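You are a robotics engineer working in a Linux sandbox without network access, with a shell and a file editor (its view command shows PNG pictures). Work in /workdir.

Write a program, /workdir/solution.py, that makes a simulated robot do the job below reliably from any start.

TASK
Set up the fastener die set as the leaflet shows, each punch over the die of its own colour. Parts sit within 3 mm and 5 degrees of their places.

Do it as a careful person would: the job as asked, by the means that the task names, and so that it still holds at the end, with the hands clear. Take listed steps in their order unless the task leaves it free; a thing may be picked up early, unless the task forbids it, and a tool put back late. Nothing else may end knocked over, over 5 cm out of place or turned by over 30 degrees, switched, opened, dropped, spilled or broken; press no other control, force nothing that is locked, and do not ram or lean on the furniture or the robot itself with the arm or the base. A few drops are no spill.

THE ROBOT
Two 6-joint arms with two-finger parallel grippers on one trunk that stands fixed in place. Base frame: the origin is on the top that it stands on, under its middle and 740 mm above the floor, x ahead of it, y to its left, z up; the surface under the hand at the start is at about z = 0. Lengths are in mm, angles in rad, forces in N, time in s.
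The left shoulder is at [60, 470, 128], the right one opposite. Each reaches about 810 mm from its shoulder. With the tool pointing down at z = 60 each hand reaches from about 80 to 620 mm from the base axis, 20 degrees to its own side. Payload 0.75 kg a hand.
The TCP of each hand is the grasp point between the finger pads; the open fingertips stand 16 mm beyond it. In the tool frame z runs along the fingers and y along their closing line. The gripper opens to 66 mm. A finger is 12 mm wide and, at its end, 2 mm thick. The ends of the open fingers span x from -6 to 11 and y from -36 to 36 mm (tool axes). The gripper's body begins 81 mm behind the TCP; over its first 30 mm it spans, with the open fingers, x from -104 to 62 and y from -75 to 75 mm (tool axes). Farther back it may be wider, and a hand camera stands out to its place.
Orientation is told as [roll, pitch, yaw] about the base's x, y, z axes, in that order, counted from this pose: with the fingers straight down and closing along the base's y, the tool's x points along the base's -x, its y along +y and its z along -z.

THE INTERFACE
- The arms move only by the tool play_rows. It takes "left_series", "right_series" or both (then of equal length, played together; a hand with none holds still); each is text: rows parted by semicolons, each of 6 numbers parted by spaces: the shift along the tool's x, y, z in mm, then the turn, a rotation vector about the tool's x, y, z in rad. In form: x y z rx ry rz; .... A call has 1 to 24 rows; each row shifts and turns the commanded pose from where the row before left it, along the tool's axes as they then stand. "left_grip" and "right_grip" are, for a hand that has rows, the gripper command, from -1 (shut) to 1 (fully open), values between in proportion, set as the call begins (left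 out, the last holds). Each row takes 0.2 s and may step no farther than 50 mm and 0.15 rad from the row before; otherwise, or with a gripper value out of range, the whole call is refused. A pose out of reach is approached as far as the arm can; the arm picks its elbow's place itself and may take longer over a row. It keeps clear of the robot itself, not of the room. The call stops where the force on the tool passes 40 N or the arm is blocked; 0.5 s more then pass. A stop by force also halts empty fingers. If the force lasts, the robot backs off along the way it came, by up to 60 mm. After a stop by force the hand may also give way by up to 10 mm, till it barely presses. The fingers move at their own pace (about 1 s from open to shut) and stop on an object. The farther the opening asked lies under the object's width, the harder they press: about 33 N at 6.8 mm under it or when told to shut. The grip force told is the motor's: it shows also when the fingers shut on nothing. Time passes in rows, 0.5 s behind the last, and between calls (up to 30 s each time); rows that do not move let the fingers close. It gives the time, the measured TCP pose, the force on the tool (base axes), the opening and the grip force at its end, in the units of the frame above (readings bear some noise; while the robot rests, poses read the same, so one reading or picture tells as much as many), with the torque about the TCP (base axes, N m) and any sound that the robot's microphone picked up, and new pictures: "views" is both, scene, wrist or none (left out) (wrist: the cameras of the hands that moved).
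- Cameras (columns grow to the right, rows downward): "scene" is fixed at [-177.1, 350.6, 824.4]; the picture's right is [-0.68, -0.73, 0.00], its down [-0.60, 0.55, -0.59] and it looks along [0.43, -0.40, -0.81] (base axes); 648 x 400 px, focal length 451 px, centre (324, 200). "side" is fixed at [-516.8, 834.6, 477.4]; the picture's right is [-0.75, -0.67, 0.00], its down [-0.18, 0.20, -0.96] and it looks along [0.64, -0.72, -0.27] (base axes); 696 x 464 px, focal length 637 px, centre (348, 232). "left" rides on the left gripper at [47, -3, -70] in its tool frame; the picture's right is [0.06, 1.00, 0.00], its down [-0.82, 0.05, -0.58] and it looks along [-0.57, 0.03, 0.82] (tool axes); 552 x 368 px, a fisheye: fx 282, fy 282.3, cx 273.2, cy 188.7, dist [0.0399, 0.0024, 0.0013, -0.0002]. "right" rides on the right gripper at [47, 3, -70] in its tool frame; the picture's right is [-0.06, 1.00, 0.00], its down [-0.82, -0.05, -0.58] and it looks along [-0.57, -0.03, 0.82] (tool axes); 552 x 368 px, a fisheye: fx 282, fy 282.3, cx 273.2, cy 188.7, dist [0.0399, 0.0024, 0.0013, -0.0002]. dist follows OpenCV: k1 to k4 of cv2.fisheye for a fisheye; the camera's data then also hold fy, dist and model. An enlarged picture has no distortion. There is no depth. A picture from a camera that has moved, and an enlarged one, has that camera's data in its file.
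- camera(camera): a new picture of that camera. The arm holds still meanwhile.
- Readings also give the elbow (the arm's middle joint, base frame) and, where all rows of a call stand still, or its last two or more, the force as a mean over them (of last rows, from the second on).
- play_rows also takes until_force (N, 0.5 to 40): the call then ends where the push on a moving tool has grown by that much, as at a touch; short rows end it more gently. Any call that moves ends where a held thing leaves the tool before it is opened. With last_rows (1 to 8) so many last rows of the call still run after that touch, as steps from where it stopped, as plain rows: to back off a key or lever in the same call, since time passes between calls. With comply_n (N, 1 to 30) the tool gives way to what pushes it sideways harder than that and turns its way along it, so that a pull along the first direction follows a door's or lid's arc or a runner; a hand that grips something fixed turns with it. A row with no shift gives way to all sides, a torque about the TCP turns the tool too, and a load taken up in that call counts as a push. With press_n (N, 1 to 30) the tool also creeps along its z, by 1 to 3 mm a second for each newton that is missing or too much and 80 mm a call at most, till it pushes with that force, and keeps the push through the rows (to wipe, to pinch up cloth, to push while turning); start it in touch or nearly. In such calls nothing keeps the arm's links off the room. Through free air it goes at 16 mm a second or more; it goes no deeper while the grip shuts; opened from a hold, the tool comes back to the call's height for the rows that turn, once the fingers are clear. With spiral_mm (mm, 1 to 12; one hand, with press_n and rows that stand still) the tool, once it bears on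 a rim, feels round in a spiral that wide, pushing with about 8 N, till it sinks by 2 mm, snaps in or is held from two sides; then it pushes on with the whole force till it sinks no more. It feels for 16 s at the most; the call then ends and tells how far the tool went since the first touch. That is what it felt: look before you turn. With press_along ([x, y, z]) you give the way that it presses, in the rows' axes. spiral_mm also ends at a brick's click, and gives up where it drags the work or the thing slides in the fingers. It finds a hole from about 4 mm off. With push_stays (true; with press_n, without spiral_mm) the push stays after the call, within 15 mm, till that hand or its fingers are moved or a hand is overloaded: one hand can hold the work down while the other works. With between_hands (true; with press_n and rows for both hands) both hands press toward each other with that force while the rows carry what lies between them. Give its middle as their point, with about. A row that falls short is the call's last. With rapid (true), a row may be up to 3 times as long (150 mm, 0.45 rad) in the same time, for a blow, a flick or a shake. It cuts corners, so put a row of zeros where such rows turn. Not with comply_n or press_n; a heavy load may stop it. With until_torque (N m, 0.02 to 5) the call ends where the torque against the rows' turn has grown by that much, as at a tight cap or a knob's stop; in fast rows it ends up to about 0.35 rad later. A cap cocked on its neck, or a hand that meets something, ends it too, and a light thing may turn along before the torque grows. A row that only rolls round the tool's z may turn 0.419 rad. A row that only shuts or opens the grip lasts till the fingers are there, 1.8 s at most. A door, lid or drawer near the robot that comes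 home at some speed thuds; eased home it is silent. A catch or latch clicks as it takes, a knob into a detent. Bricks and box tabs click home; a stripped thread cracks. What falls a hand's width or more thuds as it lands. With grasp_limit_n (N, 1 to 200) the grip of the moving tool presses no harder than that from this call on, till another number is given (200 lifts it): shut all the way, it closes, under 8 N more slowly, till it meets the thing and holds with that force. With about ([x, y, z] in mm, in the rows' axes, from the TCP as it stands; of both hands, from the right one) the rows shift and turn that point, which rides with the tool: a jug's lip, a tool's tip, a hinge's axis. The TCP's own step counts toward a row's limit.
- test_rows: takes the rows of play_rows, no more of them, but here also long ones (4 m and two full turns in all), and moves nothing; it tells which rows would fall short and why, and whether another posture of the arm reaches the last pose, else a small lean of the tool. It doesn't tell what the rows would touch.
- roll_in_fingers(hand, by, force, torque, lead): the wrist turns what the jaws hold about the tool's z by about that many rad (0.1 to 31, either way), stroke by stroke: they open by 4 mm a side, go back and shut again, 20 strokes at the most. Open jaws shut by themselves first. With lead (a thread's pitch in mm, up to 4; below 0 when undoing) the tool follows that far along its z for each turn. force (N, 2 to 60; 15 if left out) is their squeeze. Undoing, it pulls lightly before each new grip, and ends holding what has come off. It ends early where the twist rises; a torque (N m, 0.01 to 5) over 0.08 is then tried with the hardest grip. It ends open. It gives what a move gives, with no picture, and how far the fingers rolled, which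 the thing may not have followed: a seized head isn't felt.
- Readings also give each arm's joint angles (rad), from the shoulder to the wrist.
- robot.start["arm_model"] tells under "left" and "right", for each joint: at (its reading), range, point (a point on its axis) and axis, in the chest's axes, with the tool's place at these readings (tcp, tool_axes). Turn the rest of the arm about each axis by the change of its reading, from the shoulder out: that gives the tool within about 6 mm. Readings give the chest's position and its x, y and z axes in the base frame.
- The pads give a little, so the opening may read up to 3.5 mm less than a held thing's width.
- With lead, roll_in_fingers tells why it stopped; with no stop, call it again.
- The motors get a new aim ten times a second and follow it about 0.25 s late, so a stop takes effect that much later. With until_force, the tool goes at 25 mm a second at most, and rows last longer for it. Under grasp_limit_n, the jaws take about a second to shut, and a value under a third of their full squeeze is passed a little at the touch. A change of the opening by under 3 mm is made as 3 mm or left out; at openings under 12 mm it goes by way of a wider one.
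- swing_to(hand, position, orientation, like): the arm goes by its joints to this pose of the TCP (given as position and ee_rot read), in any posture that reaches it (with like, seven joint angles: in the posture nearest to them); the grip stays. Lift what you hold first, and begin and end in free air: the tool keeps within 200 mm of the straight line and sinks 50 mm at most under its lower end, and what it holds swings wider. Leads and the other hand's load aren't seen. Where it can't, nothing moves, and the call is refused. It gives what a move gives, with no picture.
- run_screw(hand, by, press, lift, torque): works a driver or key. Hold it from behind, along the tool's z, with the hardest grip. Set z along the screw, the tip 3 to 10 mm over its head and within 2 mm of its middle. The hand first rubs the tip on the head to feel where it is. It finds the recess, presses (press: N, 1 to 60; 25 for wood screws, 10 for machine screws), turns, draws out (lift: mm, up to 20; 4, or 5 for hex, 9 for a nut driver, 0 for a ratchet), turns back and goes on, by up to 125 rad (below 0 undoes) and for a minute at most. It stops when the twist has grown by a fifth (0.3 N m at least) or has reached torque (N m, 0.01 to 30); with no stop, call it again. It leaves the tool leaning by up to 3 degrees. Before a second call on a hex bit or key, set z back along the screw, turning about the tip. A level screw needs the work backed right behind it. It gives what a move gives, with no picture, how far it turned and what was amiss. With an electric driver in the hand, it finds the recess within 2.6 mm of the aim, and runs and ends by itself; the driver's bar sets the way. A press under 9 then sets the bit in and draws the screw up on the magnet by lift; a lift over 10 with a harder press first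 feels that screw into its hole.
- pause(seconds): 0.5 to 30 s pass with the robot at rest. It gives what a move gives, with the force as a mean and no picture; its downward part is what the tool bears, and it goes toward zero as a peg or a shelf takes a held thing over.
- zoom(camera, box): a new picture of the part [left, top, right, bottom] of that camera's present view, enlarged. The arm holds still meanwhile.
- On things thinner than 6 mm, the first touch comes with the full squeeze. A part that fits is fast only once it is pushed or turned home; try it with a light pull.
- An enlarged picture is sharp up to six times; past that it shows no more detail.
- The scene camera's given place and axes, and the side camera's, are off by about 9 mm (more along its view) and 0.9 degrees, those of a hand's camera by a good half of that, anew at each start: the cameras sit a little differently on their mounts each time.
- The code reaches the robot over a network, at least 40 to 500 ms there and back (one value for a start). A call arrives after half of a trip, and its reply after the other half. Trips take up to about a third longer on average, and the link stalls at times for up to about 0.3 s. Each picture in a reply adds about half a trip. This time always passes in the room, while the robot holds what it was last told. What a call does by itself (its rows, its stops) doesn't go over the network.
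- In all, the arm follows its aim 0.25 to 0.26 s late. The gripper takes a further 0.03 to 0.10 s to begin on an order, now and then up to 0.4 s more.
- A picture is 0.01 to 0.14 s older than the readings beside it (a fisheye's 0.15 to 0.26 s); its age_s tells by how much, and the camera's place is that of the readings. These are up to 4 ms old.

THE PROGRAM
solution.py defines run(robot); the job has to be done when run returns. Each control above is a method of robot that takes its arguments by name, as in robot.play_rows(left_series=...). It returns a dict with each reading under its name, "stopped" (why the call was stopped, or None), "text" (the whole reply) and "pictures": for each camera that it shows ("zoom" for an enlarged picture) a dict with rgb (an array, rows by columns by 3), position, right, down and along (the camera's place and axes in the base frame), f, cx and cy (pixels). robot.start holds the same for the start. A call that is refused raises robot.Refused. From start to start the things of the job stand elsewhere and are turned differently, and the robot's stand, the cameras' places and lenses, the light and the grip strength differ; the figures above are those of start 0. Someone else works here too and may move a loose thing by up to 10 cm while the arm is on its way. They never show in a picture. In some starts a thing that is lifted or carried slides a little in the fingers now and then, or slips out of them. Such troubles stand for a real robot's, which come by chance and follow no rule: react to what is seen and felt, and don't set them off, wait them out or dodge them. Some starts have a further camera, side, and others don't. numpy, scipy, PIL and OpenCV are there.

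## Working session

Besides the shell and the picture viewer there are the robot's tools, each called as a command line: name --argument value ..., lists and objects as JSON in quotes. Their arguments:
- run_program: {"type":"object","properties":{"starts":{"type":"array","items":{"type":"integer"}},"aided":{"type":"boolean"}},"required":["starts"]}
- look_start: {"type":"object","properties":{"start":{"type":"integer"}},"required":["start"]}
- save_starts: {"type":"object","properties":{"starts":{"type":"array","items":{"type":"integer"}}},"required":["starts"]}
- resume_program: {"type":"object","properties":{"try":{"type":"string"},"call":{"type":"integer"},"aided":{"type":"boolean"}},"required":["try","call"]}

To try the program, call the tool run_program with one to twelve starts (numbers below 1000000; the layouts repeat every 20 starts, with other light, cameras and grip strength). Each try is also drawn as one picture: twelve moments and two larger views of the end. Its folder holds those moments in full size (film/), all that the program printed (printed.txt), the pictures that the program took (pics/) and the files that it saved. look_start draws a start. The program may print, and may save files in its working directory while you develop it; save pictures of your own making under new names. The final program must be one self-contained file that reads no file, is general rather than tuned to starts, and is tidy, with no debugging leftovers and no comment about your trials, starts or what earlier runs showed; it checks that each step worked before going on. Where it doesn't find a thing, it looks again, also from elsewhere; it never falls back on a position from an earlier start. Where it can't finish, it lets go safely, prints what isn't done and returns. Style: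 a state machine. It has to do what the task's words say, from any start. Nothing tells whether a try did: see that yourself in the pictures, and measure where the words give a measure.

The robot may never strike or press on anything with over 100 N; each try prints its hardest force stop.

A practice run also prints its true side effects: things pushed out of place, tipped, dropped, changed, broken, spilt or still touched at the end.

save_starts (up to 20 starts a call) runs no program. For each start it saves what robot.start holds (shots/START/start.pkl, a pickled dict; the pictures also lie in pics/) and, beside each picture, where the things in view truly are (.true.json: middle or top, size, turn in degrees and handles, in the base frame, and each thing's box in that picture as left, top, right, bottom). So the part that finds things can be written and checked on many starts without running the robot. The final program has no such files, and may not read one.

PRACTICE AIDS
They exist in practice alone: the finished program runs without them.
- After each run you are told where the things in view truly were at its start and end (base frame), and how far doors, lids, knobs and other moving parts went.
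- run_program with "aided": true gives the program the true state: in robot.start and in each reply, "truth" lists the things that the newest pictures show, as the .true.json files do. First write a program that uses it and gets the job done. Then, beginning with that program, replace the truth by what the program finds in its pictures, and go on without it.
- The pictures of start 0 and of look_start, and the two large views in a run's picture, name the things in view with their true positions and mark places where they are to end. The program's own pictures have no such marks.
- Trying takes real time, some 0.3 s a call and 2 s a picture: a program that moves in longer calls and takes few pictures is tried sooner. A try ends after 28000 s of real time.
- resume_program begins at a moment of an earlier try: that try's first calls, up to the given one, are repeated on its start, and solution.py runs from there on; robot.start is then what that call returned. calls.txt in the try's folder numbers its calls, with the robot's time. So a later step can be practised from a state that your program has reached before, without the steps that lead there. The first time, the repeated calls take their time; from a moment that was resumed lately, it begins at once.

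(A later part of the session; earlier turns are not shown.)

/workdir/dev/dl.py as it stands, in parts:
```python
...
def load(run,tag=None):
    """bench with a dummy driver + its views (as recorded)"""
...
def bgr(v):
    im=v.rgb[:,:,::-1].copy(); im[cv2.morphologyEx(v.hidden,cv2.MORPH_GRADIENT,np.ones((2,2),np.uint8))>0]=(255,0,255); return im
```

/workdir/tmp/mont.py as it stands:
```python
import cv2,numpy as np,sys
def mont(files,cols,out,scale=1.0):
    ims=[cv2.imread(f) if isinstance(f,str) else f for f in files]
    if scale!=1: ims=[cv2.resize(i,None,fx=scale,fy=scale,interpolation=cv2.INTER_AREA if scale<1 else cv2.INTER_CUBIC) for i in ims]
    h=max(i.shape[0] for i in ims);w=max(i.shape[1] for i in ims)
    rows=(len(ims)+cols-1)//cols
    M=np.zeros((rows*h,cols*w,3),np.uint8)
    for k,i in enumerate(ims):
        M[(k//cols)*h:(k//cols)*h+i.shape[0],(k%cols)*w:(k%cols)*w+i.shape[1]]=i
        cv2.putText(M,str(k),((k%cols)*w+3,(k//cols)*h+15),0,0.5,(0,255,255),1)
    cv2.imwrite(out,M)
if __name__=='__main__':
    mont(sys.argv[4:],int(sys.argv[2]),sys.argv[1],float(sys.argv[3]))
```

```bash
cd /workdir && cat src/25_solids.py src/30_models.py
```

```text
# ---------------------------------------------------------------- solids and clearance

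FAR = 25.0      # a clearance beyond this makes no difference


class Solid:
    """A box about the origin of T, with its upright edges rounded by radius.
    One that is not opaque only marks room to keep out of."""

    def __init__(self, T, half, radius=0.0, opaque=True):
        self.T, self.half, self.radius, self.opaque = T, np.asarray(half, float), radius, opaque

    def moved(self, T):
        return Solid(T @ self.T, self.half, self.radius, self.opaque)

    def grown(self, margin):
        return Solid(self.T, self.half + margin, self.radius + margin)

    def distance(self, points):
        out = np.abs((points - self.T[:3, 3]) @ self.T[:3, :3]) - self.half
        x, y, z = out[..., 0] + self.radius, out[..., 1] + self.radius, out[..., 2]
        flat = np.hypot(np.maximum(x, 0), np.maximum(y, 0)) + np.minimum(np.maximum(x, y), 0) - self.radius
        return np.hypot(np.maximum(flat, 0), np.maximum(z, 0)) + np.minimum(np.maximum(flat, z), 0)

    def hull(self):
        rim = ring_edge((0, 0, 0), 1, 24)[:, :3]
        rim = np.sign(rim) * (self.half - self.radius) + self.radius * rim
        return apply(self.T, np.vstack([rim + self.half * EZ, rim - self.half * EZ]))

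    def balls(self, size):
        """Rows of centre and radius that together enclose the solid."""
        counts = np.ceil(2 * self.half / size).astype(int)
        cell = self.half / counts
        centres = np.array(list(itertools.product(*(np.linspace(c - h, h - c, n) for h, c, n in zip(self.half, cell, counts)))))
        return np.c_[apply(self.T, centres), np.full(len(centres), norm(cell))]


def box(low, high, opaque=True):
    low, high = np.array(low, float), np.array(high, float)
    return Solid(pose((low + high) / 2), (high - low) / 2, 0.0, opaque)


def rod(a, b, radius):
    a, b = np.array(a, float), np.array(b, float)
    return Solid(pose((a + b) / 2, turn_onto(EZ, b - a)), (radius, radius, norm(b - a) / 2), radius)


def clearances(solids, groups):
    """How far each of N postures keeps from each solid. A group is the centres (N, K, 3) and radii (K) of
    balls that lie near one another."""
    least = np.full((len(groups[0][0]), len(solids)), FAR)
    for centres, radii in groups:
        middle = centres.mean(1)
        extent = (norm(centres - middle[:, None]) + radii).max(1, initial=0)
        for i, solid in enumerate(solids):
            near = solid.distance(middle) - extent < least[:, i]
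            if near.any():
                least[near, i] = np.minimum(least[near, i], (solid.distance(centres[near]) - radii).min(1))
    return least


def distance_to(solids, points):
    return np.min([solid.distance(points) for solid in solids], axis=0)


# ---------------------------------------------------------------- the things on the table

# The die base's frame: x from the SNAP socket to the RIVET socket, y away from the labels, z up from the table.
SOCKET_X = {"snap": -34.0, "eyelet": 0.0, "rivet": 34.0}
POST_X = (-68.0, 68.0)
SOCKET_FLOOR, BASE_TOP, POST_TOP, POST_RADIUS = 12.0, 22.0, 95.0, 5.9
PLATE_BOTTOM, PLATE_TOP = 62.0, 76.0
BASE_SOLIDS = [box((-112, -36, 0), (112, 36, 13)), box((-88, -34, 0), (88, 34, BASE_TOP))] + [
    rod((x, 0, 0), (x, 0, POST_TOP), POST_RADIUS) for x in POST_X]


def base_edges(eye):
    flange = rectangle_edge((0, 0, 11.5), 111.75, 35.8, 6)
    edges = [flange[(np.abs(flange[:, 0]) > 90) | (flange[:, 1] * eye[1] > 34 * 34)],
             rectangle_edge((0, 0, BASE_TOP), 87.8, 33.9, 6)]
    for x in SOCKET_X.values():
        edges += [ring_edge((x, 0, BASE_TOP - 1), 10.75, 24), rectangle_edge((x, -25, BASE_TOP + 0.55), 15, 4.55, 4)]
    for x in POST_X:
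        edges += [flank_edges(eye, x, POST_RADIUS, BASE_TOP, POST_TOP - 5, 6), ring_edge((x, 0, POST_TOP), 4.25, 14)]
    edges += [ring_edge((x, y, 13), 4.3, 8) for x in (-100, 100) for y in (-22, 22)]
    edges = np.vstack(edges)
    for x in POST_X:
        edges = edges[~behind_cylinder(edges[:, :3], eye, x, POST_RADIUS - 0.3, BASE_TOP, POST_TOP - 2)]
    return edges


class Turned:
    """A round part about its middle, z along its axis: cylinders as (radius, low, high) and further rims as
    (radius, z). The fingers take it at grip_z, or up to grip_shift nearer to the end that they come from."""

    turns = np.arange(0, 360, 10) * DEG

    def __init__(self, cylinders, rims, grip_z, grip_shift):
        self.cylinders, self.grip_z, self.grip_shift = cylinders, grip_z, grip_shift
        self.width = 2 * cylinders[0][0]
        self.half_height = max(high for _, _, high in cylinders)
        self.solids = [rod(low * EZ, high * EZ, radius) for radius, low, high in cylinders]
        rims = list(rims) + [(radius, z) for radius, *ends in cylinders for z in ends]
        self.rims = np.vstack([ring_edge(z * EZ, radius, int(3.5 * radius)) for radius, z in rims])

    def edges(self, eye):
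        edges = np.vstack([self.rims] + [flank_edges(eye, 0, *cylinder, 2.5) for cylinder in self.cylinders])
        for radius, low, high in self.cylinders:
            edges = edges[~behind_cylinder(edges[:, :3], eye, 0, radius - 0.05, low + 0.05, high - 0.05)]
        return edges


class Plate:
    """The punch plate about its middle, x along it."""

    turns = np.array([0, np.pi])
    width, half_height, grip_z, grip_shift = 42.0, 7.0, 0.0, 1.0
    solids = [box((-86, -21, -7), (86, 21, 7))]
    top = np.vstack([rectangle_edge(7 * EZ, 85.8, 20.9, 4)] + [ring_edge((x, 0, 7), 6.5, 20) for x in POST_X]
                    + [ring_edge((x, 0, 7), 5.2, 20) for x in SOCKET_X.values()])

    def edges(self, eye):
        return self.top


def die_shape(dish_radius):
    return Turned([(10, -11, 11), (9, -12, 12)], [(dish_radius, 12)], 0, 6.5)


PUNCH = Turned([(9.5, 3.5, 17.7), (8, 10, 19.25), (4.7, -19.25, 3.5)], [], 11.25, 0)
SPRING = Turned([(11, -20, 20)], [(6.8, 20), (6.8, -20)], 0, 8)
PLATE = Plate()
DIES = {"snap": die_shape(7.5), "eyelet": die_shape(7), "rivet": die_shape(4)}

# The leaflet's frame: the middle of its lower edge, x along it, y away from the reader.
LEAFLET_BOARD = pose(rotation=rot(-28 * DEG * EX))
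LEAFLET_SOLIDS = [box((-210, -2, 0), (210, 6, 302)).moved(LEAFLET_BOARD), box((-210, 0, 0), (210, 195, 4)),
                  box((-160, 0, 0), (160, 150, 220)).moved(LEAFLET_BOARD)]
HOLDER_SOLIDS = [box((-65, -22, 0), (65, 22, 34))]
REST_SOLIDS = [box((-55, -30, 0), (-43, 30, 12)), box((43, -30, 0), (55, 30, 12)), box((-45, -7, 0), (45, 7, 6))]


class Part:
    """A part of the set: where it is (T, None while unknown), and its seat and the height at which its lower
    end enters that seat, both in the base's frame."""

    def __init__(self, name, shape, finish, x, bottom, entry):
        self.name, self.shape, self.finish, self.entry = name, shape, finish, entry
        self.seat = pose((x, 0, bottom + shape.half_height))
        self.T = None
        self.seated = False

    def solids(self, T=None):
        return [solid.moved(self.T if T is None else T) for solid in self.shape.solids]


def parts_in_order():
    """The parts in the order of the leaflet's steps."""
    finishes = {"snap": "silver", "eyelet": "brass", "rivet": "black"}
    return ([Part(f"{kind} die", DIES[kind], finishes[kind], x, SOCKET_FLOOR, BASE_TOP) for kind, x in SOCKET_X.items()]
            + [Part(f"{side} spring", SPRING, "blue", x, BASE_TOP, POST_TOP) for side, x in zip(("left", "right"), POST_X)]
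            + [Part("punch plate", PLATE, "red", 0, PLATE_BOTTOM, POST_TOP)]
            + [Part(f"{kind} punch", PUNCH, finishes[kind], x, PLATE_TOP - 22.5, PLATE_TOP) for kind, x in SOCKET_X.items()])
```

```bash
cd /workdir && cat src/40_arm.py
```

```text
# ---------------------------------------------------------------- the arms

TOOL_DOWN = np.diag([-1.0, 1.0, -1.0])
# How far an arm may differ from its readings: joint zeros, the camera on the hand, the arm on its stand.
ARM_SPREAD = np.r_[0.025, 0.012, 0.015, 0.05, 0.03, 0.06, [5] * 3, [0.007] * 3, [2.5] * 3, [0.008] * 3]

PAD = np.array([3.4, 0.0, 10.0])        # the point between the fingertips that holds a part, in the tool's frame
FULL_OPENING = 66.0
HAND_BODY = np.vstack([solid.balls(36) for solid in (
    box((-35, -76, -105), (25, 76, -78)), box((25, -18, -108), (62, 18, -60)),
    box((-112, -24, -148), (-30, 24, -100)), box((-35, -33, -200), (35, 33, -105)))])
TRUNK = [rod((0, 0, 0), (0, 0, 48), 50), rod((0, 0, 0), (0, 0, 105), 42), rod((0, 0, 70), (-230, 0, 890), 26)]
TABLE = box((-2000, -2000, -500), (2000, 2000, 0))


def finger_section(length):
    """The x and y range of a finger so far from its tip, y counted outward from the tip's inner edge."""
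    return (max(-1.65 - 0.48 * length, -32), 8.4 + 0.23 * length), (0.1 * length, min(1.5 + 0.5 * length, 30))


def finger_balls(opening, lengths):
    balls = []
    for length in lengths:
        (back, front), (inner, outer) = finger_section(length)
        radius = (outer - inner) / 2
        for x in np.linspace(back + 0.7 * radius, front - 0.7 * radius, 4 if length < 25 else 3):
            balls += [(x, side * (opening / 2 + inner + radius), 15.5 - length, 1.1 * radius) for side in (-1, 1)]
    return np.array(balls)


def finger_hulls(opening):
    for side in (-1, 1):
        sections = [(length, *finger_section(length)) for length in (0, 25, 50, 65)]
        yield np.array([(x, side * (opening / 2 + y), 15.5 - length) for length, xs, ys in sections for x in xs for y in ys])


def turns(axis, angles):
    """Rotation matrices about y (axis 1) or z (axis 2)."""
    R = np.zeros(np.shape(angles) + (3, 3))
    i, j = (axis + 1) % 3, (axis + 2) % 3
    R[..., axis, axis] = 1
    R[..., i, i] = R[..., j, j] = np.cos(angles)
    R[..., j, i] = np.sin(angles)
    R[..., i, j] = -R[..., j, i]
    return R


class Friction:
    """How far each joint's command has to lead it: by middle + half to turn it up, by middle - half to turn it
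    down. Both are learnt as the arm moves; the shoulder's grow with the weight that it holds out."""

    scatter = np.array([1.2, 3.0, 4.0, 2.5, 3.0, 3.0]) / 1000

    def __init__(self):
        self.state = np.array([[0, -17, -9, 0, 0, 0], [5, 10, 8, 2, 2, 4.5]]).T / 1000
        self.doubt = self.scatter[:, None, None] ** 2 * np.diag([1, 0.3])

    @staticmethod
    def burden(q):
        return np.array([1, 0.2 + 0.6 * (np.sin(q[1] + 0.2) + np.sin(q[1] + q[2])), 1, 1, 1, 1])

    def lead(self, q, sense=0):
        return (self.state[:, 0] + sense * self.state[:, 1]) * self.burden(q)

    def unsettle(self, travel):
        self.doubt += self.scatter[:, None, None] ** 2 * np.diag([1, 0.05]) * min(0.02 + 3 * travel, 1)

    def observe(self, q, sense, lead):
        for j in np.nonzero(sense)[0]:
            h = np.array([1, sense[j]]) * self.burden(q)[j]
            gain = self.doubt[j] @ h / (h @ self.doubt[j] @ h + self.scatter[j] ** 2)
            self.state[j] += gain * np.clip(lead[j] - self.state[j] @ h, -4 * self.scatter[j], 4 * self.scatter[j])
            self.doubt[j] -= np.outer(gain, h @ self.doubt[j])
        self.state[:, 1] = np.maximum(self.state[:, 1], 0.0005)


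class Arm:
    """One arm's kinematics. Joint angles are always those of the readings; the 'read' pose is what the robot
    takes them for, and the true pose is where the calibration puts the hand."""

    def __init__(self, name, start):
        model = start["arm_model"][name]
        points = np.array(model["point"])
        upper = points[3] - points[1]
        self.name = name
        self.sign = float(np.sign(model["axis"][0][2]))
        self.shoulder = points[1] + np.round(start["chest position"])
        self.lengths = norm(upper), norm(points[5] - points[3]), norm(model["tcp"] - points[5])
        self.crook = np.arctan2(upper @ heading(self.sign * model["at"][0]), upper[2]) - model["at"][1]
        self.limits = np.delete(model["range"], 2, 0).T
        self.read_mount = inv(self.reading(start)) @ camera_pose(start["pictures"][name])
        self.correct(np.zeros(len(ARM_SPREAD)))
        self.update(start)
        self.aim = self.q.copy()
        self.friction = Friction()
        self.sense = np.zeros(6)    # which way each joint was last turned
        self.load = []      # the solids of what the hand holds, in the tool's frame

    def correct(self, errors):
        self.zeros = errors[:6]
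        self.mount = nudged(self.read_mount, errors[6:12])
        self.stand = nudged(pose(self.shoulder), errors[12:]) @ pose(-self.shoulder)

    def reading(self, reply):
        R = Rotation.from_euler("xyz", reply[self.name + "_ee_rot"]).as_matrix() @ TOOL_DOWN
        return pose(reply[self.name + "_position"], R)

    def update(self, reply):
        q = np.delete(reply[self.name + "_joint angles"], 2)
        self.q = q + np.linalg.pinv(self.jacobian(q)[:3]) @ (reply[self.name + "_position"] - self.links(q)[0][:3, 3])
        self.opening = float(reply[self.name + "_opening"])
        self.force = np.array(reply[self.name + "_force"], float)

    def links(self, q):
        """The read poses of the tool, with the places of elbow and wrist."""
        q = np.moveaxis(q, -1, 0)
        swivel = turns(2, self.sign * q[0])
        forearm = swivel @ turns(1, q[1] + q[2])
        elbow = self.shoulder + self.lengths[0] * (swivel @ turns(1, q[1] + self.crook))[..., 2]
        wrist = elbow + self.lengths[1] * forearm[..., 2]
        T = np.zeros(q.shape[1:] + (4, 4))
        T[..., :3, :3] = forearm @ turns(2, self.sign * q[3]) @ turns(1, q[4]) @ turns(2, self.sign * q[5])
        T[..., :3, 3], T[..., 3, 3] = wrist + self.lengths[2] * T[..., :3, 2], 1
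        return T, elbow, wrist

    def jacobian(self, q):
        T = self.links(q + 1e-5 * np.eye(7, 6))[0]
        return np.hstack([T[:6, :3, 3] - T[6, :3, 3], rotvec(T[:6, :3, :3] @ T[6, :3, :3].T)]).T / 1e-5

    def read_joints(self, T):
        upper, fore, hand = self.lengths
        wrist = T[..., :3, 3] - hand * T[..., :3, 2] - self.shoulder
        span = norm(wrist)
        swivel, lean = np.arctan2(wrist[..., 1], wrist[..., 0]), np.arccos(wrist[..., 2] / span)
        raised = lean - np.arccos(np.clip((upper ** 2 + span ** 2 - fore ** 2) / (2 * upper * span), -1, 1))
        bent = lean + np.arccos(np.clip((fore ** 2 + span ** 2 - upper ** 2) / (2 * fore * span), -1, 1))
        M = np.swapaxes(turns(2, swivel) @ turns(1, bent), -1, -2) @ T[..., :3, :3]
        return np.stack([self.sign * swivel, raised - self.crook, bent - raised + self.crook,
                         self.sign * np.arctan2(M[..., 1, 2], M[..., 0, 2]), np.arccos(np.clip(M[..., 2, 2], -1, 1)),
                         self.sign * np.arctan2(M[..., 2, 1], -M[..., 2, 0])], -1)

    def tool_at(self, q):
        return self.stand @ self.links(q + self.zeros)[0]

    def joints_for(self, T):
        return self.read_joints(inv(self.stand) @ T) - self.zeros

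    @property
    def tool(self):
        return self.tool_at(self.q)

    def slack(self, q):
        """How far the joints are from their ends, from a stretched elbow and from a straight wrist."""
        low = np.maximum(self.limits[0], [-9, -1.0, 0.55, -1.75, 0.25, -9])
        high = np.minimum(self.limits[1], [9, 9, 2.65, 1.75, 9, 9])
        return np.minimum(q - low, high - q).min(-1)

    def balls(self, q, opening):
        """Groups of balls that enclose the arm and its load in each of the postures q."""
        T, elbow, wrist = self.links(q + self.zeros)
        T = self.stand @ T
        on_tool = [finger_balls(opening, (1, 3, 6, 9.5, 14, 20)), finger_balls(opening, (28, 38, 50, 64, 80)), HAND_BODY]
        on_tool += [solid.balls(15) for solid in self.load]
        groups = [(balls[:, :3] @ T[:, :3, :3].transpose(0, 2, 1) + T[:, None, :3, 3], balls[:, 3]) for balls in on_tool]
        share = np.linspace(0, 1, 7)[:, None]
        groups.append((wrist[:, None] + share * (elbow - wrist)[:, None], np.array([55, 50, 42, 42, 42, 45, 60])))
        groups.append((elbow[:, None] + share[1:4] * (self.shoulder - elbow)[:, None], np.array([60, 55, 50])))
        return groups

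    def folds_onto_itself(self, q):
        T, elbow, wrist = self.links(q)
        outer = HAND_BODY[HAND_BODY[:, 2] > -150]
        centres = outer[:, :3] @ T[:, :3, :3].transpose(0, 2, 1) + T[:, None, :3, 3]
        folded = np.zeros(len(q), bool)
        for end, radius in ((wrist, 25), (self.shoulder, 40)):
            link, off = (end - elbow)[:, None], centres - elbow[:, None]
            share = np.clip((off * link).sum(2) / (link ** 2).sum(2), 0, 0.85)
            folded |= (norm(off - share[..., None] * link) < outer[:, 3] + radius).any(1)
        return folded

    def stand_solids(self):
        foot = self.shoulder * [1, 1, 0]
        return [rod(foot, foot + 14 * EZ, 112), rod(foot, foot + 170 * EZ, 75),
                box(foot + [-200, -60, 0], foot + [0, 60, 65])]

    def moving_solids(self, q):
        tool, elbow, wrist = self.links(q + self.zeros)
        return [rod(self.shoulder, elbow + 60 * unit(elbow - self.shoulder), 70),
                rod(elbow, wrist + 50 * unit(wrist - elbow), 50),
                box((-112, -76, -230), (62, 76, -55)).moved(tool), box((-32, -62, -60), (28, 62, 16)).moved(tool)]


class Calibration:
    """Learns the arms' errors and the die base's place together, from hand-camera sightings of the base."""

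    def __init__(self, arms, base):
        self.arms, self.anchor, self.base = arms, base, base
        self.x = np.zeros(3 + len(ARM_SPREAD) * len(arms))
        self.sightings = {arm: [] for arm in arms}

    def add(self, arm, view, fit):
        """Keep where the base lay as seen from the camera, and how sure that is."""
        noise = 4 * np.linalg.inv(fit.weight + 1e-6 * np.eye(6)) + np.diag([0.15] * 3 + [0.001] * 3) ** 2
        self.sightings[arm].append((view.q, inv(view.T) @ fit.T, np.linalg.inv(np.linalg.cholesky(noise))))
        for _ in range(3):
            misses = self.misses(self.x)
            J = np.array([(self.misses(self.x + 1e-3 * e) - misses).ravel() for e in np.eye(len(self.x))]).T / 1e-3
            step, w = np.zeros_like(self.x), np.ones(misses.size)
            for _ in range(4):
                step = -np.linalg.solve(J.T @ (J * w[:, None]) + np.eye(len(step)), J.T @ (w * misses.ravel()) + self.x)
                w = np.repeat(1 / (1 + ((misses + (J @ step).reshape(-1, 6)) ** 2).sum(1) / 40), 6)
            self.x = self.x + step
        self.misses(self.x)

    def misses(self, x):
        self.base = nudged(self.anchor, np.array([15 * x[0], 15 * x[1], 0, 0, 0, 0.03 * x[2]]))
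        rows = []
        for arm, errors in zip(self.arms, x[3:].reshape(len(self.arms), -1)):
            arm.correct(errors * ARM_SPREAD)
            if self.sightings[arm]:
                q, seen, sureness = (np.array(column) for column in zip(*self.sightings[arm]))
                T = arm.tool_at(q) @ arm.mount @ seen
                miss = np.hstack([T[:, :3, 3] - self.base[:3, 3], rotvec(T[:, :3, :3] @ self.base[:3, :3].T)])
                rows.append(np.einsum("nij,nj->ni", sureness, miss))
        return np.vstack(rows)
```

```bash
cd /workdir && cat src/50_motion.py src/80_bench.py
```

```text
# ---------------------------------------------------------------- moving and looking

JOINT_WEIGHTS = np.array([1.5, 1.5, 1.0, 0.5, 0.5, 0.25])
LEAST_TURN = np.array([0.4, 1.0, 1.0, 0.8, 0.8, 1.5]) / 1000


class Trouble(Exception):
    """A step did not work."""


def joint_line(arm, a, b, step):
    """Postures from a (left out) to b, so close that the tool moves at most step between them and turns in proportion."""
    T = arm.links(np.linspace(a, b, 17))[0]
    moves = np.linalg.inv(T[:-1]) @ T[1:]
    rows = 16 * max(norm(moves[:, :3, 3]).max(), 335 * norm(rotvec(moves[:, :3, :3])).max()) / step
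    return np.linspace(a, b, int(rows) + 2)[1:]


def free_route(arm, goal, solids, opening):
    """Postures to pass on a clear way to the posture goal, or None."""
    ends = np.array([arm.q, goal])
    needed = np.minimum(clearances(solids, arm.balls(ends, opening)) - 1, 15)
    routes = [[goal]]
    for rise, radius in itertools.product((0, 70, 130, 200, 280, 360), (560, 400, 280, 200)):
        tools = arm.tool_at(ends)
        out = (arm.links(ends)[2] - arm.shoulder) * [1, 1, 0]
        tools[:, 2, 3] = np.maximum(tools[:, 2, 3], min(tools[:, 2, 3].min() + rise, 400))
        tools[:, :3, 3] -= unit(out) * np.maximum(norm(out) - radius, 0)[:, None]
        first, second = arm.joints_for(tools)
        routes += [[first, goal], [second, goal], [first, second, goal]]
        folded = np.array([[q[0], -0.5, 1.75, 0, 1.6, 0] for q in ends])
        routes += [[first, *folded, second, goal]]
    for route in sorted(routes, key=lambda route: norm(np.diff([arm.q] + route, axis=0) * JOINT_WEIGHTS).sum()):
        if (arm.slack(np.array(route))[:-1] < 0).any():
            continue
        way = np.vstack([joint_line(arm, a, b, 15) for a, b in zip([arm.q] + route, route)])
        gone = np.arange(len(way))[:, None]
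        enough = np.minimum(np.minimum(needed[0] + 2 * gone, needed[1] + 2 * gone[::-1]), 15)
        if (clearances(solids, arm.balls(way, opening)) >= enough).all() and not arm.folds_onto_itself(way[3:]).any():
            return route
    return None


class Driver:
    """Moves the arms along joint paths, leading each joint's command by its friction, and takes pictures."""

    def __init__(self, robot):
        self.robot = robot
        self.arms = [Arm(name, robot.start) for name in ("left", "right")]
        self.resting = False

    def call(self, control, **arguments):
        try:
            reply = getattr(self.robot, control)(**arguments)
        except self.robot.Refused as refusal:
            raise Trouble(f"{control} was refused: {refusal}") from None
        if control != "zoom":
            self.resting = control == "pause"
            for arm in self.arms:
                arm.update(reply)
        return reply

    def anchor(self, arm):
        """Command the arm to where it is, so that the rows which follow start from a known aim."""
        arm.aim = arm.q + arm.friction.lead(arm.q)
        T = arm.links(arm.aim)[0]
        self.call("swing_to", hand=arm.name, position=T[:3, 3].tolist(), like=np.insert(arm.aim, 2, 0).tolist(),
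                  orientation=Rotation.from_matrix(T[:3, :3] @ TOOL_DOWN).as_euler("xyz").tolist())

    def play(self, arm, aims, opening=None, **options):
        if opening is not None:
            options[arm.name + "_grip"] = float(np.clip(2 * opening / FULL_OPENING - 1, -1, 1))
        aims = np.vstack([joint_line(arm, a, b, 48) for a, b in zip([arm.aim, *aims], aims)])
        for first in range(0, len(aims), 24):
            batch = aims[first:first + 24]
            T = arm.links(np.vstack([arm.aim, batch]))[0]
            moves = np.linalg.inv(T[:-1]) @ T[1:]
            rows = np.hstack([moves[:, :3, 3], rotvec(moves[:, :3, :3])])
            options[arm.name + "_series"] = "; ".join(" ".join(f"{v:.6f}" for v in row) for row in rows)
            stopped = self.call("play_rows", **options)["stopped"]
            if stopped:
                arm.aim = arm.q + arm.friction.lead(arm.q)
                raise Trouble(f"the {arm.name} arm was stopped: {stopped}")
            arm.aim = batch[-1]

    def follow(self, arm, way, opening=None, free=True):
        """Pass through the postures of way. Only a move through free air tells about the friction."""
        moves = np.diff(np.vstack([arm.q, way]), axis=0)
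        moving = np.abs(moves).sum(0) > LEAST_TURN
        aims = [np.where(moving, q + arm.friction.lead(q, np.sign(move)), arm.aim) for q, move in zip(way, moves)]
        arm.friction.unsettle(norm((way[-1] - arm.q) * JOINT_WEIGHTS))
        arm.sense = np.where(moving, np.sign(moves[-1]), arm.sense)
        taken_up = joint_line(arm, arm.aim, aims[0] - moves[0], 5)
        self.play(arm, np.vstack([taken_up, aims, aims[-1]]), opening)
        if norm(arm.tool_at(way[-1])[:3, 3] - arm.tool[:3, 3]) > 25:
            arm.aim = arm.q + arm.friction.lead(arm.q)
            raise Trouble(f"the {arm.name} arm did not get where it was sent")
        if free:
            arm.friction.observe(arm.q, arm.sense * moving, arm.aim - arm.q)

    def travel(self, arm, goal, solids, opening=None):
        route = free_route(arm, goal, solids, max(arm.opening, opening or 0))
        if route is None:
            raise Trouble(f"the {arm.name} arm has no clear way")
        way = []
        for a, b in zip([arm.q] + route, route):
            line = joint_line(arm, a, b, 35 if arm.load else 45)
            last = np.vstack([a, line])[-2]
            way += [*line[:-1], last + 0.6 * (b - last), last + 0.9 * (b - last), b]
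        self.follow(arm, np.array(way), opening)

    def straight(self, arm, T, step=10.0, opening=None, free=True):
        """Take the tool to T on a straight line."""
        start = arm.tool
        change = change_to(start, T)
        count = int(max(norm(change[:3]) / step, norm(change[3:]) / 0.06)) + 1
        way = arm.joints_for(np.array([nudged(start, change * (k + 1) / count) for k in range(count)]))
        if np.abs(np.diff(np.vstack([arm.q, way]), axis=0)).max() > 0.5:
            raise Trouble(f"the {arm.name} arm cannot go straight there")
        self.follow(arm, way, opening, free)

    def nudge(self, arm, T):
        """A small correction toward T, by as few joints as will do: each that turns brings its own scatter."""
        weights = np.array([1, 1, 0.3, 35, 35, 45])
        J, miss = arm.jacobian(arm.q) * weights[:, None], change_to(arm.tool, T) * weights
        options = []
        for used in itertools.product((0, 1), repeat=6):
            turn = used * np.linalg.solve((J * used).T @ (J * used) + 100 * np.eye(6), (J * used).T @ miss)
            scatter = norm(J.T) * Friction.scatter * np.where(turn * arm.sense < 0, 0.6, 0.3) * used
            options.append((norm(J @ turn - miss) ** 2 + norm(scatter) ** 2, turn))
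        self.follow(arm, arm.q[None] + min(options[1:], key=lambda option: option[0])[1])

    def settle(self, arm, T, across=0.6, upward=1.2):
        for _ in range(8):
            miss = change_to(arm.tool, T)
            if norm(miss[:2]) < across and abs(miss[2]) < upward and norm(miss[3:]) < across / 55:
                return
            if norm(miss[:3]) > 4:
                self.straight(arm, T, 4.0)
            else:
                self.nudge(arm, T)

    def grip(self, arm, opening):
        self.play(arm, arm.aim[None], opening)
        before = np.inf
        while abs(arm.opening - before) > 0.4:
            before = arm.opening
            self.call("pause", seconds=0.5)

    def look(self, arm, points):
        """An enlarged picture of these points from the hand's camera, with the fingers marked as hiding."""
        if not self.resting:
            self.call("pause", seconds=0.5)
        lens = self.robot.start["pictures"][arm.name]
        size = np.array(lens["rgb"].shape[1::-1])
        rays = unit(apply(inv(arm.tool @ arm.mount), points))
        off_axis = np.arccos(rays[:, 2:])
        bent = off_axis * np.polyval([*lens["dist"][::-1], 1], off_axis ** 2)
        uv = unit(rays[:, :2]) * bent * [lens["f"], lens["fy"]] + [lens["cx"], lens["cy"]]
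        low = np.clip(np.floor(uv.min(0)), 0, size - 20)
        high = np.clip(np.ceil(uv.max(0)), low + 20, size)
        picture = self.call("zoom", camera=arm.name, box=[int(v) for v in (*low, *high)])["pictures"]["zoom"]
        q = arm.read_joints(camera_pose(picture) @ inv(arm.read_mount))
        view = View(picture, arm.tool_at(q) @ arm.mount)
        view.arm, view.q = arm, q
        for finger in finger_hulls(arm.opening):
            view.hide(apply(arm.tool_at(q), finger), 0.006 * view.f)
        return view


def viewpoint(arm, target, eyes, penalties, solids, cost=lambda q: 0):
    """The best posture from which the hand's camera sees target from one of the eyes: (cost, posture)."""
    sight = np.linspace(eyes, target + 30 * unit(eyes - target), 30, axis=1)
    clear = distance_to([solid for solid in solids if solid.opaque], sight).min(1) > 5
    eyes, penalties = eyes[clear], penalties[clear]
    along = unit(target - eyes)
    right = unit(np.cross(along, EX))
    cameras = np.tile(np.eye(4), (len(eyes), 1, 1))
    cameras[:, :3] = np.stack([right, np.cross(along, right), along, eyes], -1)
    spins = np.array([pose(rotation=rot(roll * DEG * EZ) @ rot(dip * DEG * EX)) @ inv(arm.mount)
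                      for roll in range(0, 360, 20) for dip in (0, -15)])
    q = arm.joints_for(cameras[:, None] @ spins).reshape(-1, 6)
    slack = arm.slack(q)
    costs = np.repeat(penalties, len(spins)) + 0.1 * norm((q - arm.q) * JOINT_WEIGHTS) + cost(q)
    order = [i for i in np.argsort(costs) if slack[i] > 0.12]
    for first in range(0, min(len(order), 1200), 60):
        batch = np.array(order[first:first + 60])
        free = clearances(solids, arm.balls(q[batch], FULL_OPENING)).min(1) >= 20
        free &= ~arm.folds_onto_itself(q[batch])
        if free.any():
            return costs[batch[free][0]], q[batch[free][0]]
    return np.inf, None


def dome(target, distances, leans):
    """Points above target at these distances and angles (in degrees) from the vertical."""
    return np.array([target + distance * (np.sin(lean * DEG) * heading(yaw * DEG) + np.cos(lean * DEG) * EZ)
                     for distance in distances for lean in leans for yaw in range(0, 360 if lean else 1, 30)])


# ---------------------------------------------------------------- the bench: what is where

PARKED = np.array([0.0, -0.5, 1.75, 0.0, 1.6, 0.0])
SURVEY_SPOTS = [np.array([x, y, 0.0]) for y in (330, 0, -330) for x in (410, 130, -150)]
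SPOT_AREA = box_corners((-200, -200, 0), (200, 200, 0))
# Until the leaflet is found, it may stand anywhere but at the arms' own feet.
UNEXPLORED = [box((-900, -300, 0), (900, 300, 272), False), box((250, -900, 0), (900, 900, 272), False),
              box((-900, -900, 0), (-150, 900, 272), False)]
WALLS = [box((-900, y, 0), (900, y + 300, 900), False) for y in (-905, 605)]    # may begin beside the arms' feet


class Bench:
    """Keeps track of the things on the table, and sends the hand cameras to look for them."""

    def __init__(self, driver):
        self.driver, self.arms = driver, driver.arms
        self.parts = parts_in_order()
        self.base = self.leaflet = self.calibration = None
        self.wood = []
        self.working = self.arms[0]

    def robot_solids(self, arm):
        others = [solid for other in self.arms if other is not arm for solid in other.moving_solids(PARKED)]
        return TRUNK + others + [solid for each in self.arms for solid in each.stand_solids()]

    def solids(self, arm, without=None):
        """All that an arm has to keep clear of while the other one is parked."""
        solids = [TABLE] + WALLS + self.robot_solids(arm) + self.wood
        solids += UNEXPLORED if self.leaflet is None else [solid.moved(self.leaflet) for solid in LEAFLET_SOLIDS]
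        solids += [] if self.base is None else [solid.moved(self.base) for solid in BASE_SOLIDS]
        return solids + [solid for part in self.parts if part is not without and part.T is not None for solid in part.solids()]

    def park(self, arm):
        if norm(arm.q - PARKED) > 0.1:
            others = [solid for other in self.arms if other is not arm for solid in other.moving_solids(other.q)]
            self.driver.travel(arm, PARKED, self.solids(arm) + others)

    def go(self, arm, q, opening=None, without=None, extra=()):
        for other in self.arms:
            if other is not arm:
                self.park(other)
        self.working = arm
        self.driver.travel(arm, q, self.solids(arm, without) + list(extra), opening)

    def look(self, points):
        arm = self.working
        view = self.driver.look(arm, points)
        for solid in self.robot_solids(arm) + arm.moving_solids(arm.q)[:1]:
            view.hide(solid.hull())
        return view

    def go_see(self, target, eyes, penalties, arms=None, extra=(), cost=lambda q: 0):
        """Take a hand's camera to the best of the eyes; tell whether any could be reached."""
        options = []
        for arm in arms or self.arms:
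            price, q = viewpoint(arm, target, eyes, penalties, self.solids(arm) + list(extra), cost)
            options.append((price + 0.25 * (arm is not self.working), arm, q))
        _, arm, q = min(options, key=lambda option: option[0])
        if q is not None:
            self.go(arm, q, FULL_OPENING, extra=extra)
        return q is not None

    def survey(self, spots, used_eyes=()):
        """Wide pictures of each spot from two places above."""
        views, eyes_of = [], [[] for _ in spots]
        for spot, known in zip(spots, eyes_of):
            for _ in range(2 - len(known)):
                eyes = dome(spot, (420, 470, 520), (0, 12, 24, 33, 40))
                penalties = 4 * (1 - unit(eyes - spot)[:, 2]) + 0.3 * (eyes[:, 0] < 0)
                penalties += sum(2.0 * (norm(eyes - eye) < 150) for eye in known)
                penalties += sum(0.3 * (norm(eyes - eye) < 60) for eye in used_eyes)
                if not self.go_see(spot, eyes, penalties):
                    break
                camera = self.working.tool @ self.working.mount
                for other, seen_from in zip(spots, eyes_of):
                    x, y, z = apply(inv(camera), other)
                    in_sight = abs(x) < 0.6 * z and -0.4 * z < y < 0.15 * z and angle(camera[:3, 3] - other, EZ) < 0.65
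                    fresh = len(seen_from) < 2 and all(norm(eye - camera[:3, 3]) > 120 for eye in seen_from)
                    if other is spot or in_sight and fresh:
                        views.append(self.look(other + SPOT_AREA))
                        seen_from.append(camera[:3, 3])
        return views
```

```bash
cd /workdir && cat dev/build.py dev/log.py dev/dl.py dev/fake.py dev/e6.py
```

```text
import glob,sys
s=''.join(open(f).read() for f in sorted(glob.glob('/workdir/src/*.py')))
for f in sys.argv[1:]: s+='\n'+open(f).read()
open('/workdir/solution.py','w').write(s.rstrip()+'\n')
compile(s,'solution.py','exec')
import pickle,time,traceback
np.set_printoptions(precision=2,suppress=True,linewidth=200)
class Logged:
    def __init__(s,r):
        s.r=r; s.start=r.start; s.Refused=r.Refused; s.log=[('start',{},s.strip(r.start))]; s.truth={}; s.note(r.start)
    def note(s,r):
        for t in r.get('truth') or []: s.truth[t['name']]=t
    def strip(s,r):
        d=dict(r); d['pictures']={k:{a:b for a,b in v.items() if a!='rgb'} for k,v in (r.get('pictures') or {}).items()}; return d
    def __getattr__(s,name):
        def f(**k):
            t=time.time(); r=getattr(s.r,name)(**k); d=s.strip(r); d['wall']=time.time()-t; d['cpu']=time.process_time(); s.log.append((name,k,d)); s.note(r); return r
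        return f
LOG=[]
def say(*a):
    with open('say.txt','a') as f: print(len(LOG[0].log)-1 if LOG else '',*a,file=f)
VIEWS=[]
_look=Driver.look
def _look2(self,arm,points):
    v=_look(self,arm,points); VIEWS.append(dict(arm=arm.name,q=v.q,T=v.T.copy(),opening=arm.opening,view=v,call=len(LOG[0].log)-1,tag=TAG[0])); v.index=len(VIEWS)-1; return v
Driver.look=_look2
TAG=['']
EXTRA={}
def logged(main):
    def run(robot):
        r=Logged(robot); LOG.append(r)
        try: main(r)
        except Exception: print(traceback.format_exc()[-1200:])
        finally:
            for m in VIEWS: m['hidden']=cv2.imencode('.png',m.pop('view').hidden)[1]
            pickle.dump(r.log,open('log.pkl','wb')); pickle.dump((VIEWS,EXTRA),open('views.pkl','wb'))
    return run
import glob,json,pickle,sys,os,time
for _f in sorted(glob.glob('/workdir/src/*.py')): exec(compile(open(_f).read(),_f,'exec'))
sys.path.insert(0,'/workdir/tmp')
from mont import mont
np.set_printoptions(precision=2,suppress=True,linewidth=170)
def loadpic(fn):
    d=json.load(open(fn.replace('.png','.json'))); d['rgb']=cv2.imread(fn)[:,:,::-1]; return d
def zooms(run):
    """(file, last readings, kwargs) for each zoom in an explib log"""
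    L=pickle.load(open(run+'/log.pkl','rb')); fs=sorted(glob.glob(run+'/pics/*_zoom.png'),key=lambda f:int(os.path.basename(f).split('_')[0])); out=[]; last=None
    for n,k,d in L:
        if 'left_position' in d: last=d
        if n=='zoom': out.append((fs[len(out)],last,k))
    return out
def draw(view,model,T,im=None,col=(0,0,255),k=1):
    if im is None: im=cv2.resize(view.rgb[:,:,::-1],None,fx=k,fy=k,interpolation=cv2.INTER_CUBIC)
    for u in project_edges(view,model,T)[1]:
        if abs(u).max()<5000: cv2.circle(im,tuple((((u+.5)*k-.5)*16).round().astype(int).tolist()),16,col,-1,cv2.LINE_AA,4)
    return im
def shapefit(make,params,data,iters=6,spread=[10,10,10,.05,.05,.05],widths=(2,1.5,1.2,1,1,1,1,1,1,1,1,1)):
    """make(params)->model(eye)->(edges,visible mask); data: [[view,T]]"""
    names=list(params)
    for it in range(iters):
        H=np.eye(len(names))*0.5; g=np.zeros(len(names)); sup=[]
        m=make(params)
        def vis(eye):
            e,k=m(eye); return e[k]
        for d in data:
            v=d[0]; f=refine(v,vis,d[1],spread,2); d[1]=T=f.T; sup.append(f.support)
            eye=apply(inv(T),v.T[:3,3]); e,k=m(eye)
            P,uv,n=project_edges(v,vis,T)
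            Js=np.array([((v.project(apply(T,make({**params,a:params[a]+.01})(eye)[0][k,:3]))-uv)*n).sum(1)/.01 for a in names]).T
            S=np.diag(spread) if np.ndim(spread)==1 else spread
            Jp=np.array([((v.project(apply(nudged(T,c*1e-3),e[k,:3]))-uv)*n).sum(1)/1e-3 for c in S.T]).T
            o,s=v.edges_across(uv,n,6); near=s*np.exp(-.5*(o/widths[it])**2); t=near.sum(1); aim=(near*o).sum(1)/(t+1e-9); w=t/(t+.15)
            A=Jp.T@(Jp*w[:,None])+np.eye(Jp.shape[1]); C=Js.T@(Jp*w[:,None]); Ai=np.linalg.inv(A)
            H+=Js.T@(Js*w[:,None])-C@Ai@C.T; g+=Js.T@(w*aim)-C@Ai@(Jp.T@(w*aim))
        st=np.linalg.solve(H,g); params={a:float(params[a]+x) for a,x in zip(names,st)}
    print(np.mean(sup).round(3),{a:round(x,2) for a,x in params.items()})
    return params
def aims(run,name):
    """per call: index, control, aims of rows, q after"""
    L=pickle.load(open(run+'/log.pkl','rb')); st=L[0][2]; a=Arm(name,st); out=[]; C=None
    for i,(n,k,d) in enumerate(L):
        if 'left_position' not in d: continue
        a.update(d); A=[]
        if n=='swing_to' and k['hand']==name: C=pose(k['position'],Rotation.from_euler('xyz',k['orientation']).as_matrix()@TOOL_DOWN); A=[a.read_joints(C)]
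        elif n=='play_rows' and name+'_series' in k:
            for r in k[name+'_series'].split(';'):
                r=np.array(r.split(),float); C=C@pose(r[:3],rot(r[3:])); A.append(a.read_joints(C))
        elif C is not None: A=[a.read_joints(C)]
        if A: out.append((i,n,np.array(A),a.q.copy(),d))
    return a,out
def truth(s):
    out=[]
    for f in glob.glob(f'/workdir/shots/{s%20}/pics/*.true.json'):
        for t in json.load(open(f))['things']:
            if not any(o['name']==t['name'] and norm(np.array(o['centre'])-t['centre'])<3 for o in out): out.append(t)
    return out
def load(run,tag=None):
    """bench with a dummy driver + its views (as recorded)"""
    L=pickle.load(open(run+'/log.pkl','rb')); V,E=pickle.load(open(run+'/views.pkl','rb'))
    class R: start=L[0][2]
    d=Driver(R); b=Bench(d); fs=sorted(glob.glob(run+'/pics/*_zoom.png'),key=lambda f:int(os.path.basename(f).split('_')[0])); out=[]
    for i,(f,m) in enumerate(zip(fs,V)):
        if tag is not None and not (i in tag if not isinstance(tag,str) else m['tag'].startswith(tag)): continue
        a=d.arms[m['arm']=='right']; v=View(loadpic(f),m['T']); v.arm=a; v.q=m['q']; v.index=i; v.tag=m['tag']; v.meta=m
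        if 'hidden' in m: v.hidden=cv2.imdecode(m['hidden'],0)
        else:
            for h in finger_hulls(m['opening']): v.hide(apply(a.tool_at(v.q),h),.05*v.f)
            for s in b.robot_solids(a)+a.moving_solids(v.q)[:1]: v.hide(s.hull())
        out.append(v)
    return b,out,E
def bgr(v):
    im=v.rgb[:,:,::-1].copy(); im[cv2.morphologyEx(v.hidden,cv2.MORPH_GRADIENT,np.ones((2,2),np.uint8))>0]=(255,0,255); return im
class Fake:
    """kinematic stand-in for dry runs (grey pictures)"""
    class Refused(Exception): pass
    def __init__(s,n):
        s.start=pickle.load(open(f'/workdir/shots/{n%20}/start.pkl','rb')); s.a={h:Arm(h,s.start) for h in('left','right')}; s.T={h:a.reading(s.start) for h,a in s.a.items()}; s.o=dict(left=66.,right=66.); s.t=0; s.n=0; s.z=0; s.trace=[]
    def reply(s):
        s.n+=1; s.t+=.7
        r=dict(stopped=None,text='',t=s.t,pictures={})
        for h,T in s.T.items():
            r.update({h+'_position':T[:3,3].tolist(),h+'_ee_rot':Rotation.from_matrix(T[:3,:3]@TOOL_DOWN).as_euler('xyz'),h+'_joint angles':np.insert(s.a[h].read_joints(T),2,0),h+'_opening':s.o[h],h+'_force':[0,0,0],h+'_grip_force':0})
        return r
    def swing_to(s,hand,position,orientation,like=None): s.T[hand]=pose(position,Rotation.from_euler('xyz',orientation).as_matrix()@TOOL_DOWN); return s.reply()
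    def pause(s,seconds): return s.reply()
    def play_rows(s,**k):
        for h in s.T:
            if h+'_grip' in k: s.o[h]=33*(1+k[h+'_grip'])
            if h+'_series' in k:
                for r in k[h+'_series'].split(';'):
                    r=np.array(r.split(),float); assert norm(r[:3])<=50 and norm(r[3:])<=.15,r
                    s.T[h]=s.T[h]@pose(r[:3],rot(r[3:])); s.t+=.2; s.trace.append((h,s.T[h]))
        return s.reply()
    def zoom(s,camera,box):
        s.z+=1; C=s.T[camera]@s.a[camera].read_mount
        return dict(pictures=dict(zoom=dict(rgb=np.full((552,552,3),100,np.uint8),position=C[:3,3],right=C[:3,0],down=C[:3,1],along=C[:3,2],f=400,cx=276,cy=276)))
@logged
def run(robot):
    d=Driver(robot)
    for a in d.arms: d.anchor(a)
    b=Bench(d); TAG[0]='survey'
    b.survey(SURVEY_SPOTS)
```

View /workdir/start0/pics/000_scene.png

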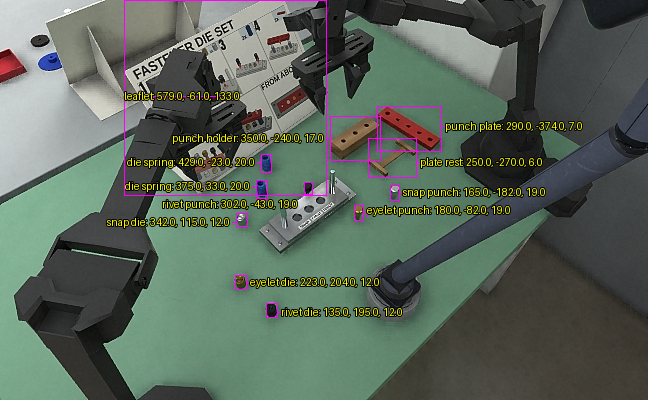

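```bash
cd /workdir && cat tmp/mont.py; ls runs; ls shots | head -30; ls shots/0/pics; python - <<'E'
exec(open('dev/dl.py').read())
b,V,E=load('runs/009_start102')
print(len(V))
ims=[bgr(v) for v in V]
for v in V: print(v.index,v.arm.name,v.T[:3,3].round(),round(v.f))
im=np.vstack([np.hstack([cv2.resize(i,(330,330),interpolation=cv2.INTER_AREA) for i in (ims+[ims[0]*0]*6)[k*6:k*6+6]]) for k in range(3)])
cv2.imwrite('tmp/a.png',im)
E
```

```text
import cv2,numpy as np,sys
def mont(files,cols,out,scale=1.0):
    ims=[cv2.imread(f) if isinstance(f,str) else f for f in files]
    if scale!=1: ims=[cv2.resize(i,None,fx=scale,fy=scale,interpolation=cv2.INTER_AREA if scale<1 else cv2.INTER_CUBIC) for i in ims]
    h=max(i.shape[0] for i in ims);w=max(i.shape[1] for i in ims)
    rows=(len(ims)+cols-1)//cols
    M=np.zeros((rows*h,cols*w,3),np.uint8)
    for k,i in enumerate(ims):
        M[(k//cols)*h:(k//cols)*h+i.shape[0],(k%cols)*w:(k%cols)*w+i.shape[1]]=i
        cv2.putText(M,str(k),((k%cols)*w+3,(k//cols)*h+15),0,0.5,(0,255,255),1)
    cv2.imwrite(out,M)
if __name__=='__main__':
    mont(sys.argv[4:],int(sys.argv[2]),sys.argv[1],float(sys.argv[3]))
002_start8
003_start0
004_start0
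004_start20
004_start40
005_start0
006_start0
006_start20
007_start20
008_start20
008_start40
009_start102
009_start108
009_start110
009_start111
009_start113
009_start115
0
1
10
11
12
13
14
15
16
17
18
19
2
3
4
5
6
7
8
9
000_left.json
000_left.png
000_left.true.json
000_right.json
000_right.png
000_right.true.json
000_scene.json
000_scene.png
000_scene.true.json
000_side.json
000_side.png
000_side.true.json
18
0 left [409. 331. 420.] 357
1 left [409. 331. 420.] 352
2 left [197. 331. 475.] 462
3 left [128. 331. 520.] 601
4 left [128. 331. 520.] 551
5 left [ 19. 331. 385.] 399
6 left [366.  72. 404.] 360
7 left [229. 104. 473.] 478
8 left [229. 104. 473.] 214
9 left [129.  -1. 420.] 377
10 left [129.  -1. 420.] 349
11 left [ 34. 105. 476.] 599
12 right [ 410. -329.  420.] 377
13 right [ 218. -331.  429.] 405
14 right [ 129. -331.  422.] 342
15 right [ 322. -330.  428.] 405
16 right [  21. -331.  383.] 394
17 right [ -56. -386.  509.] 665
```

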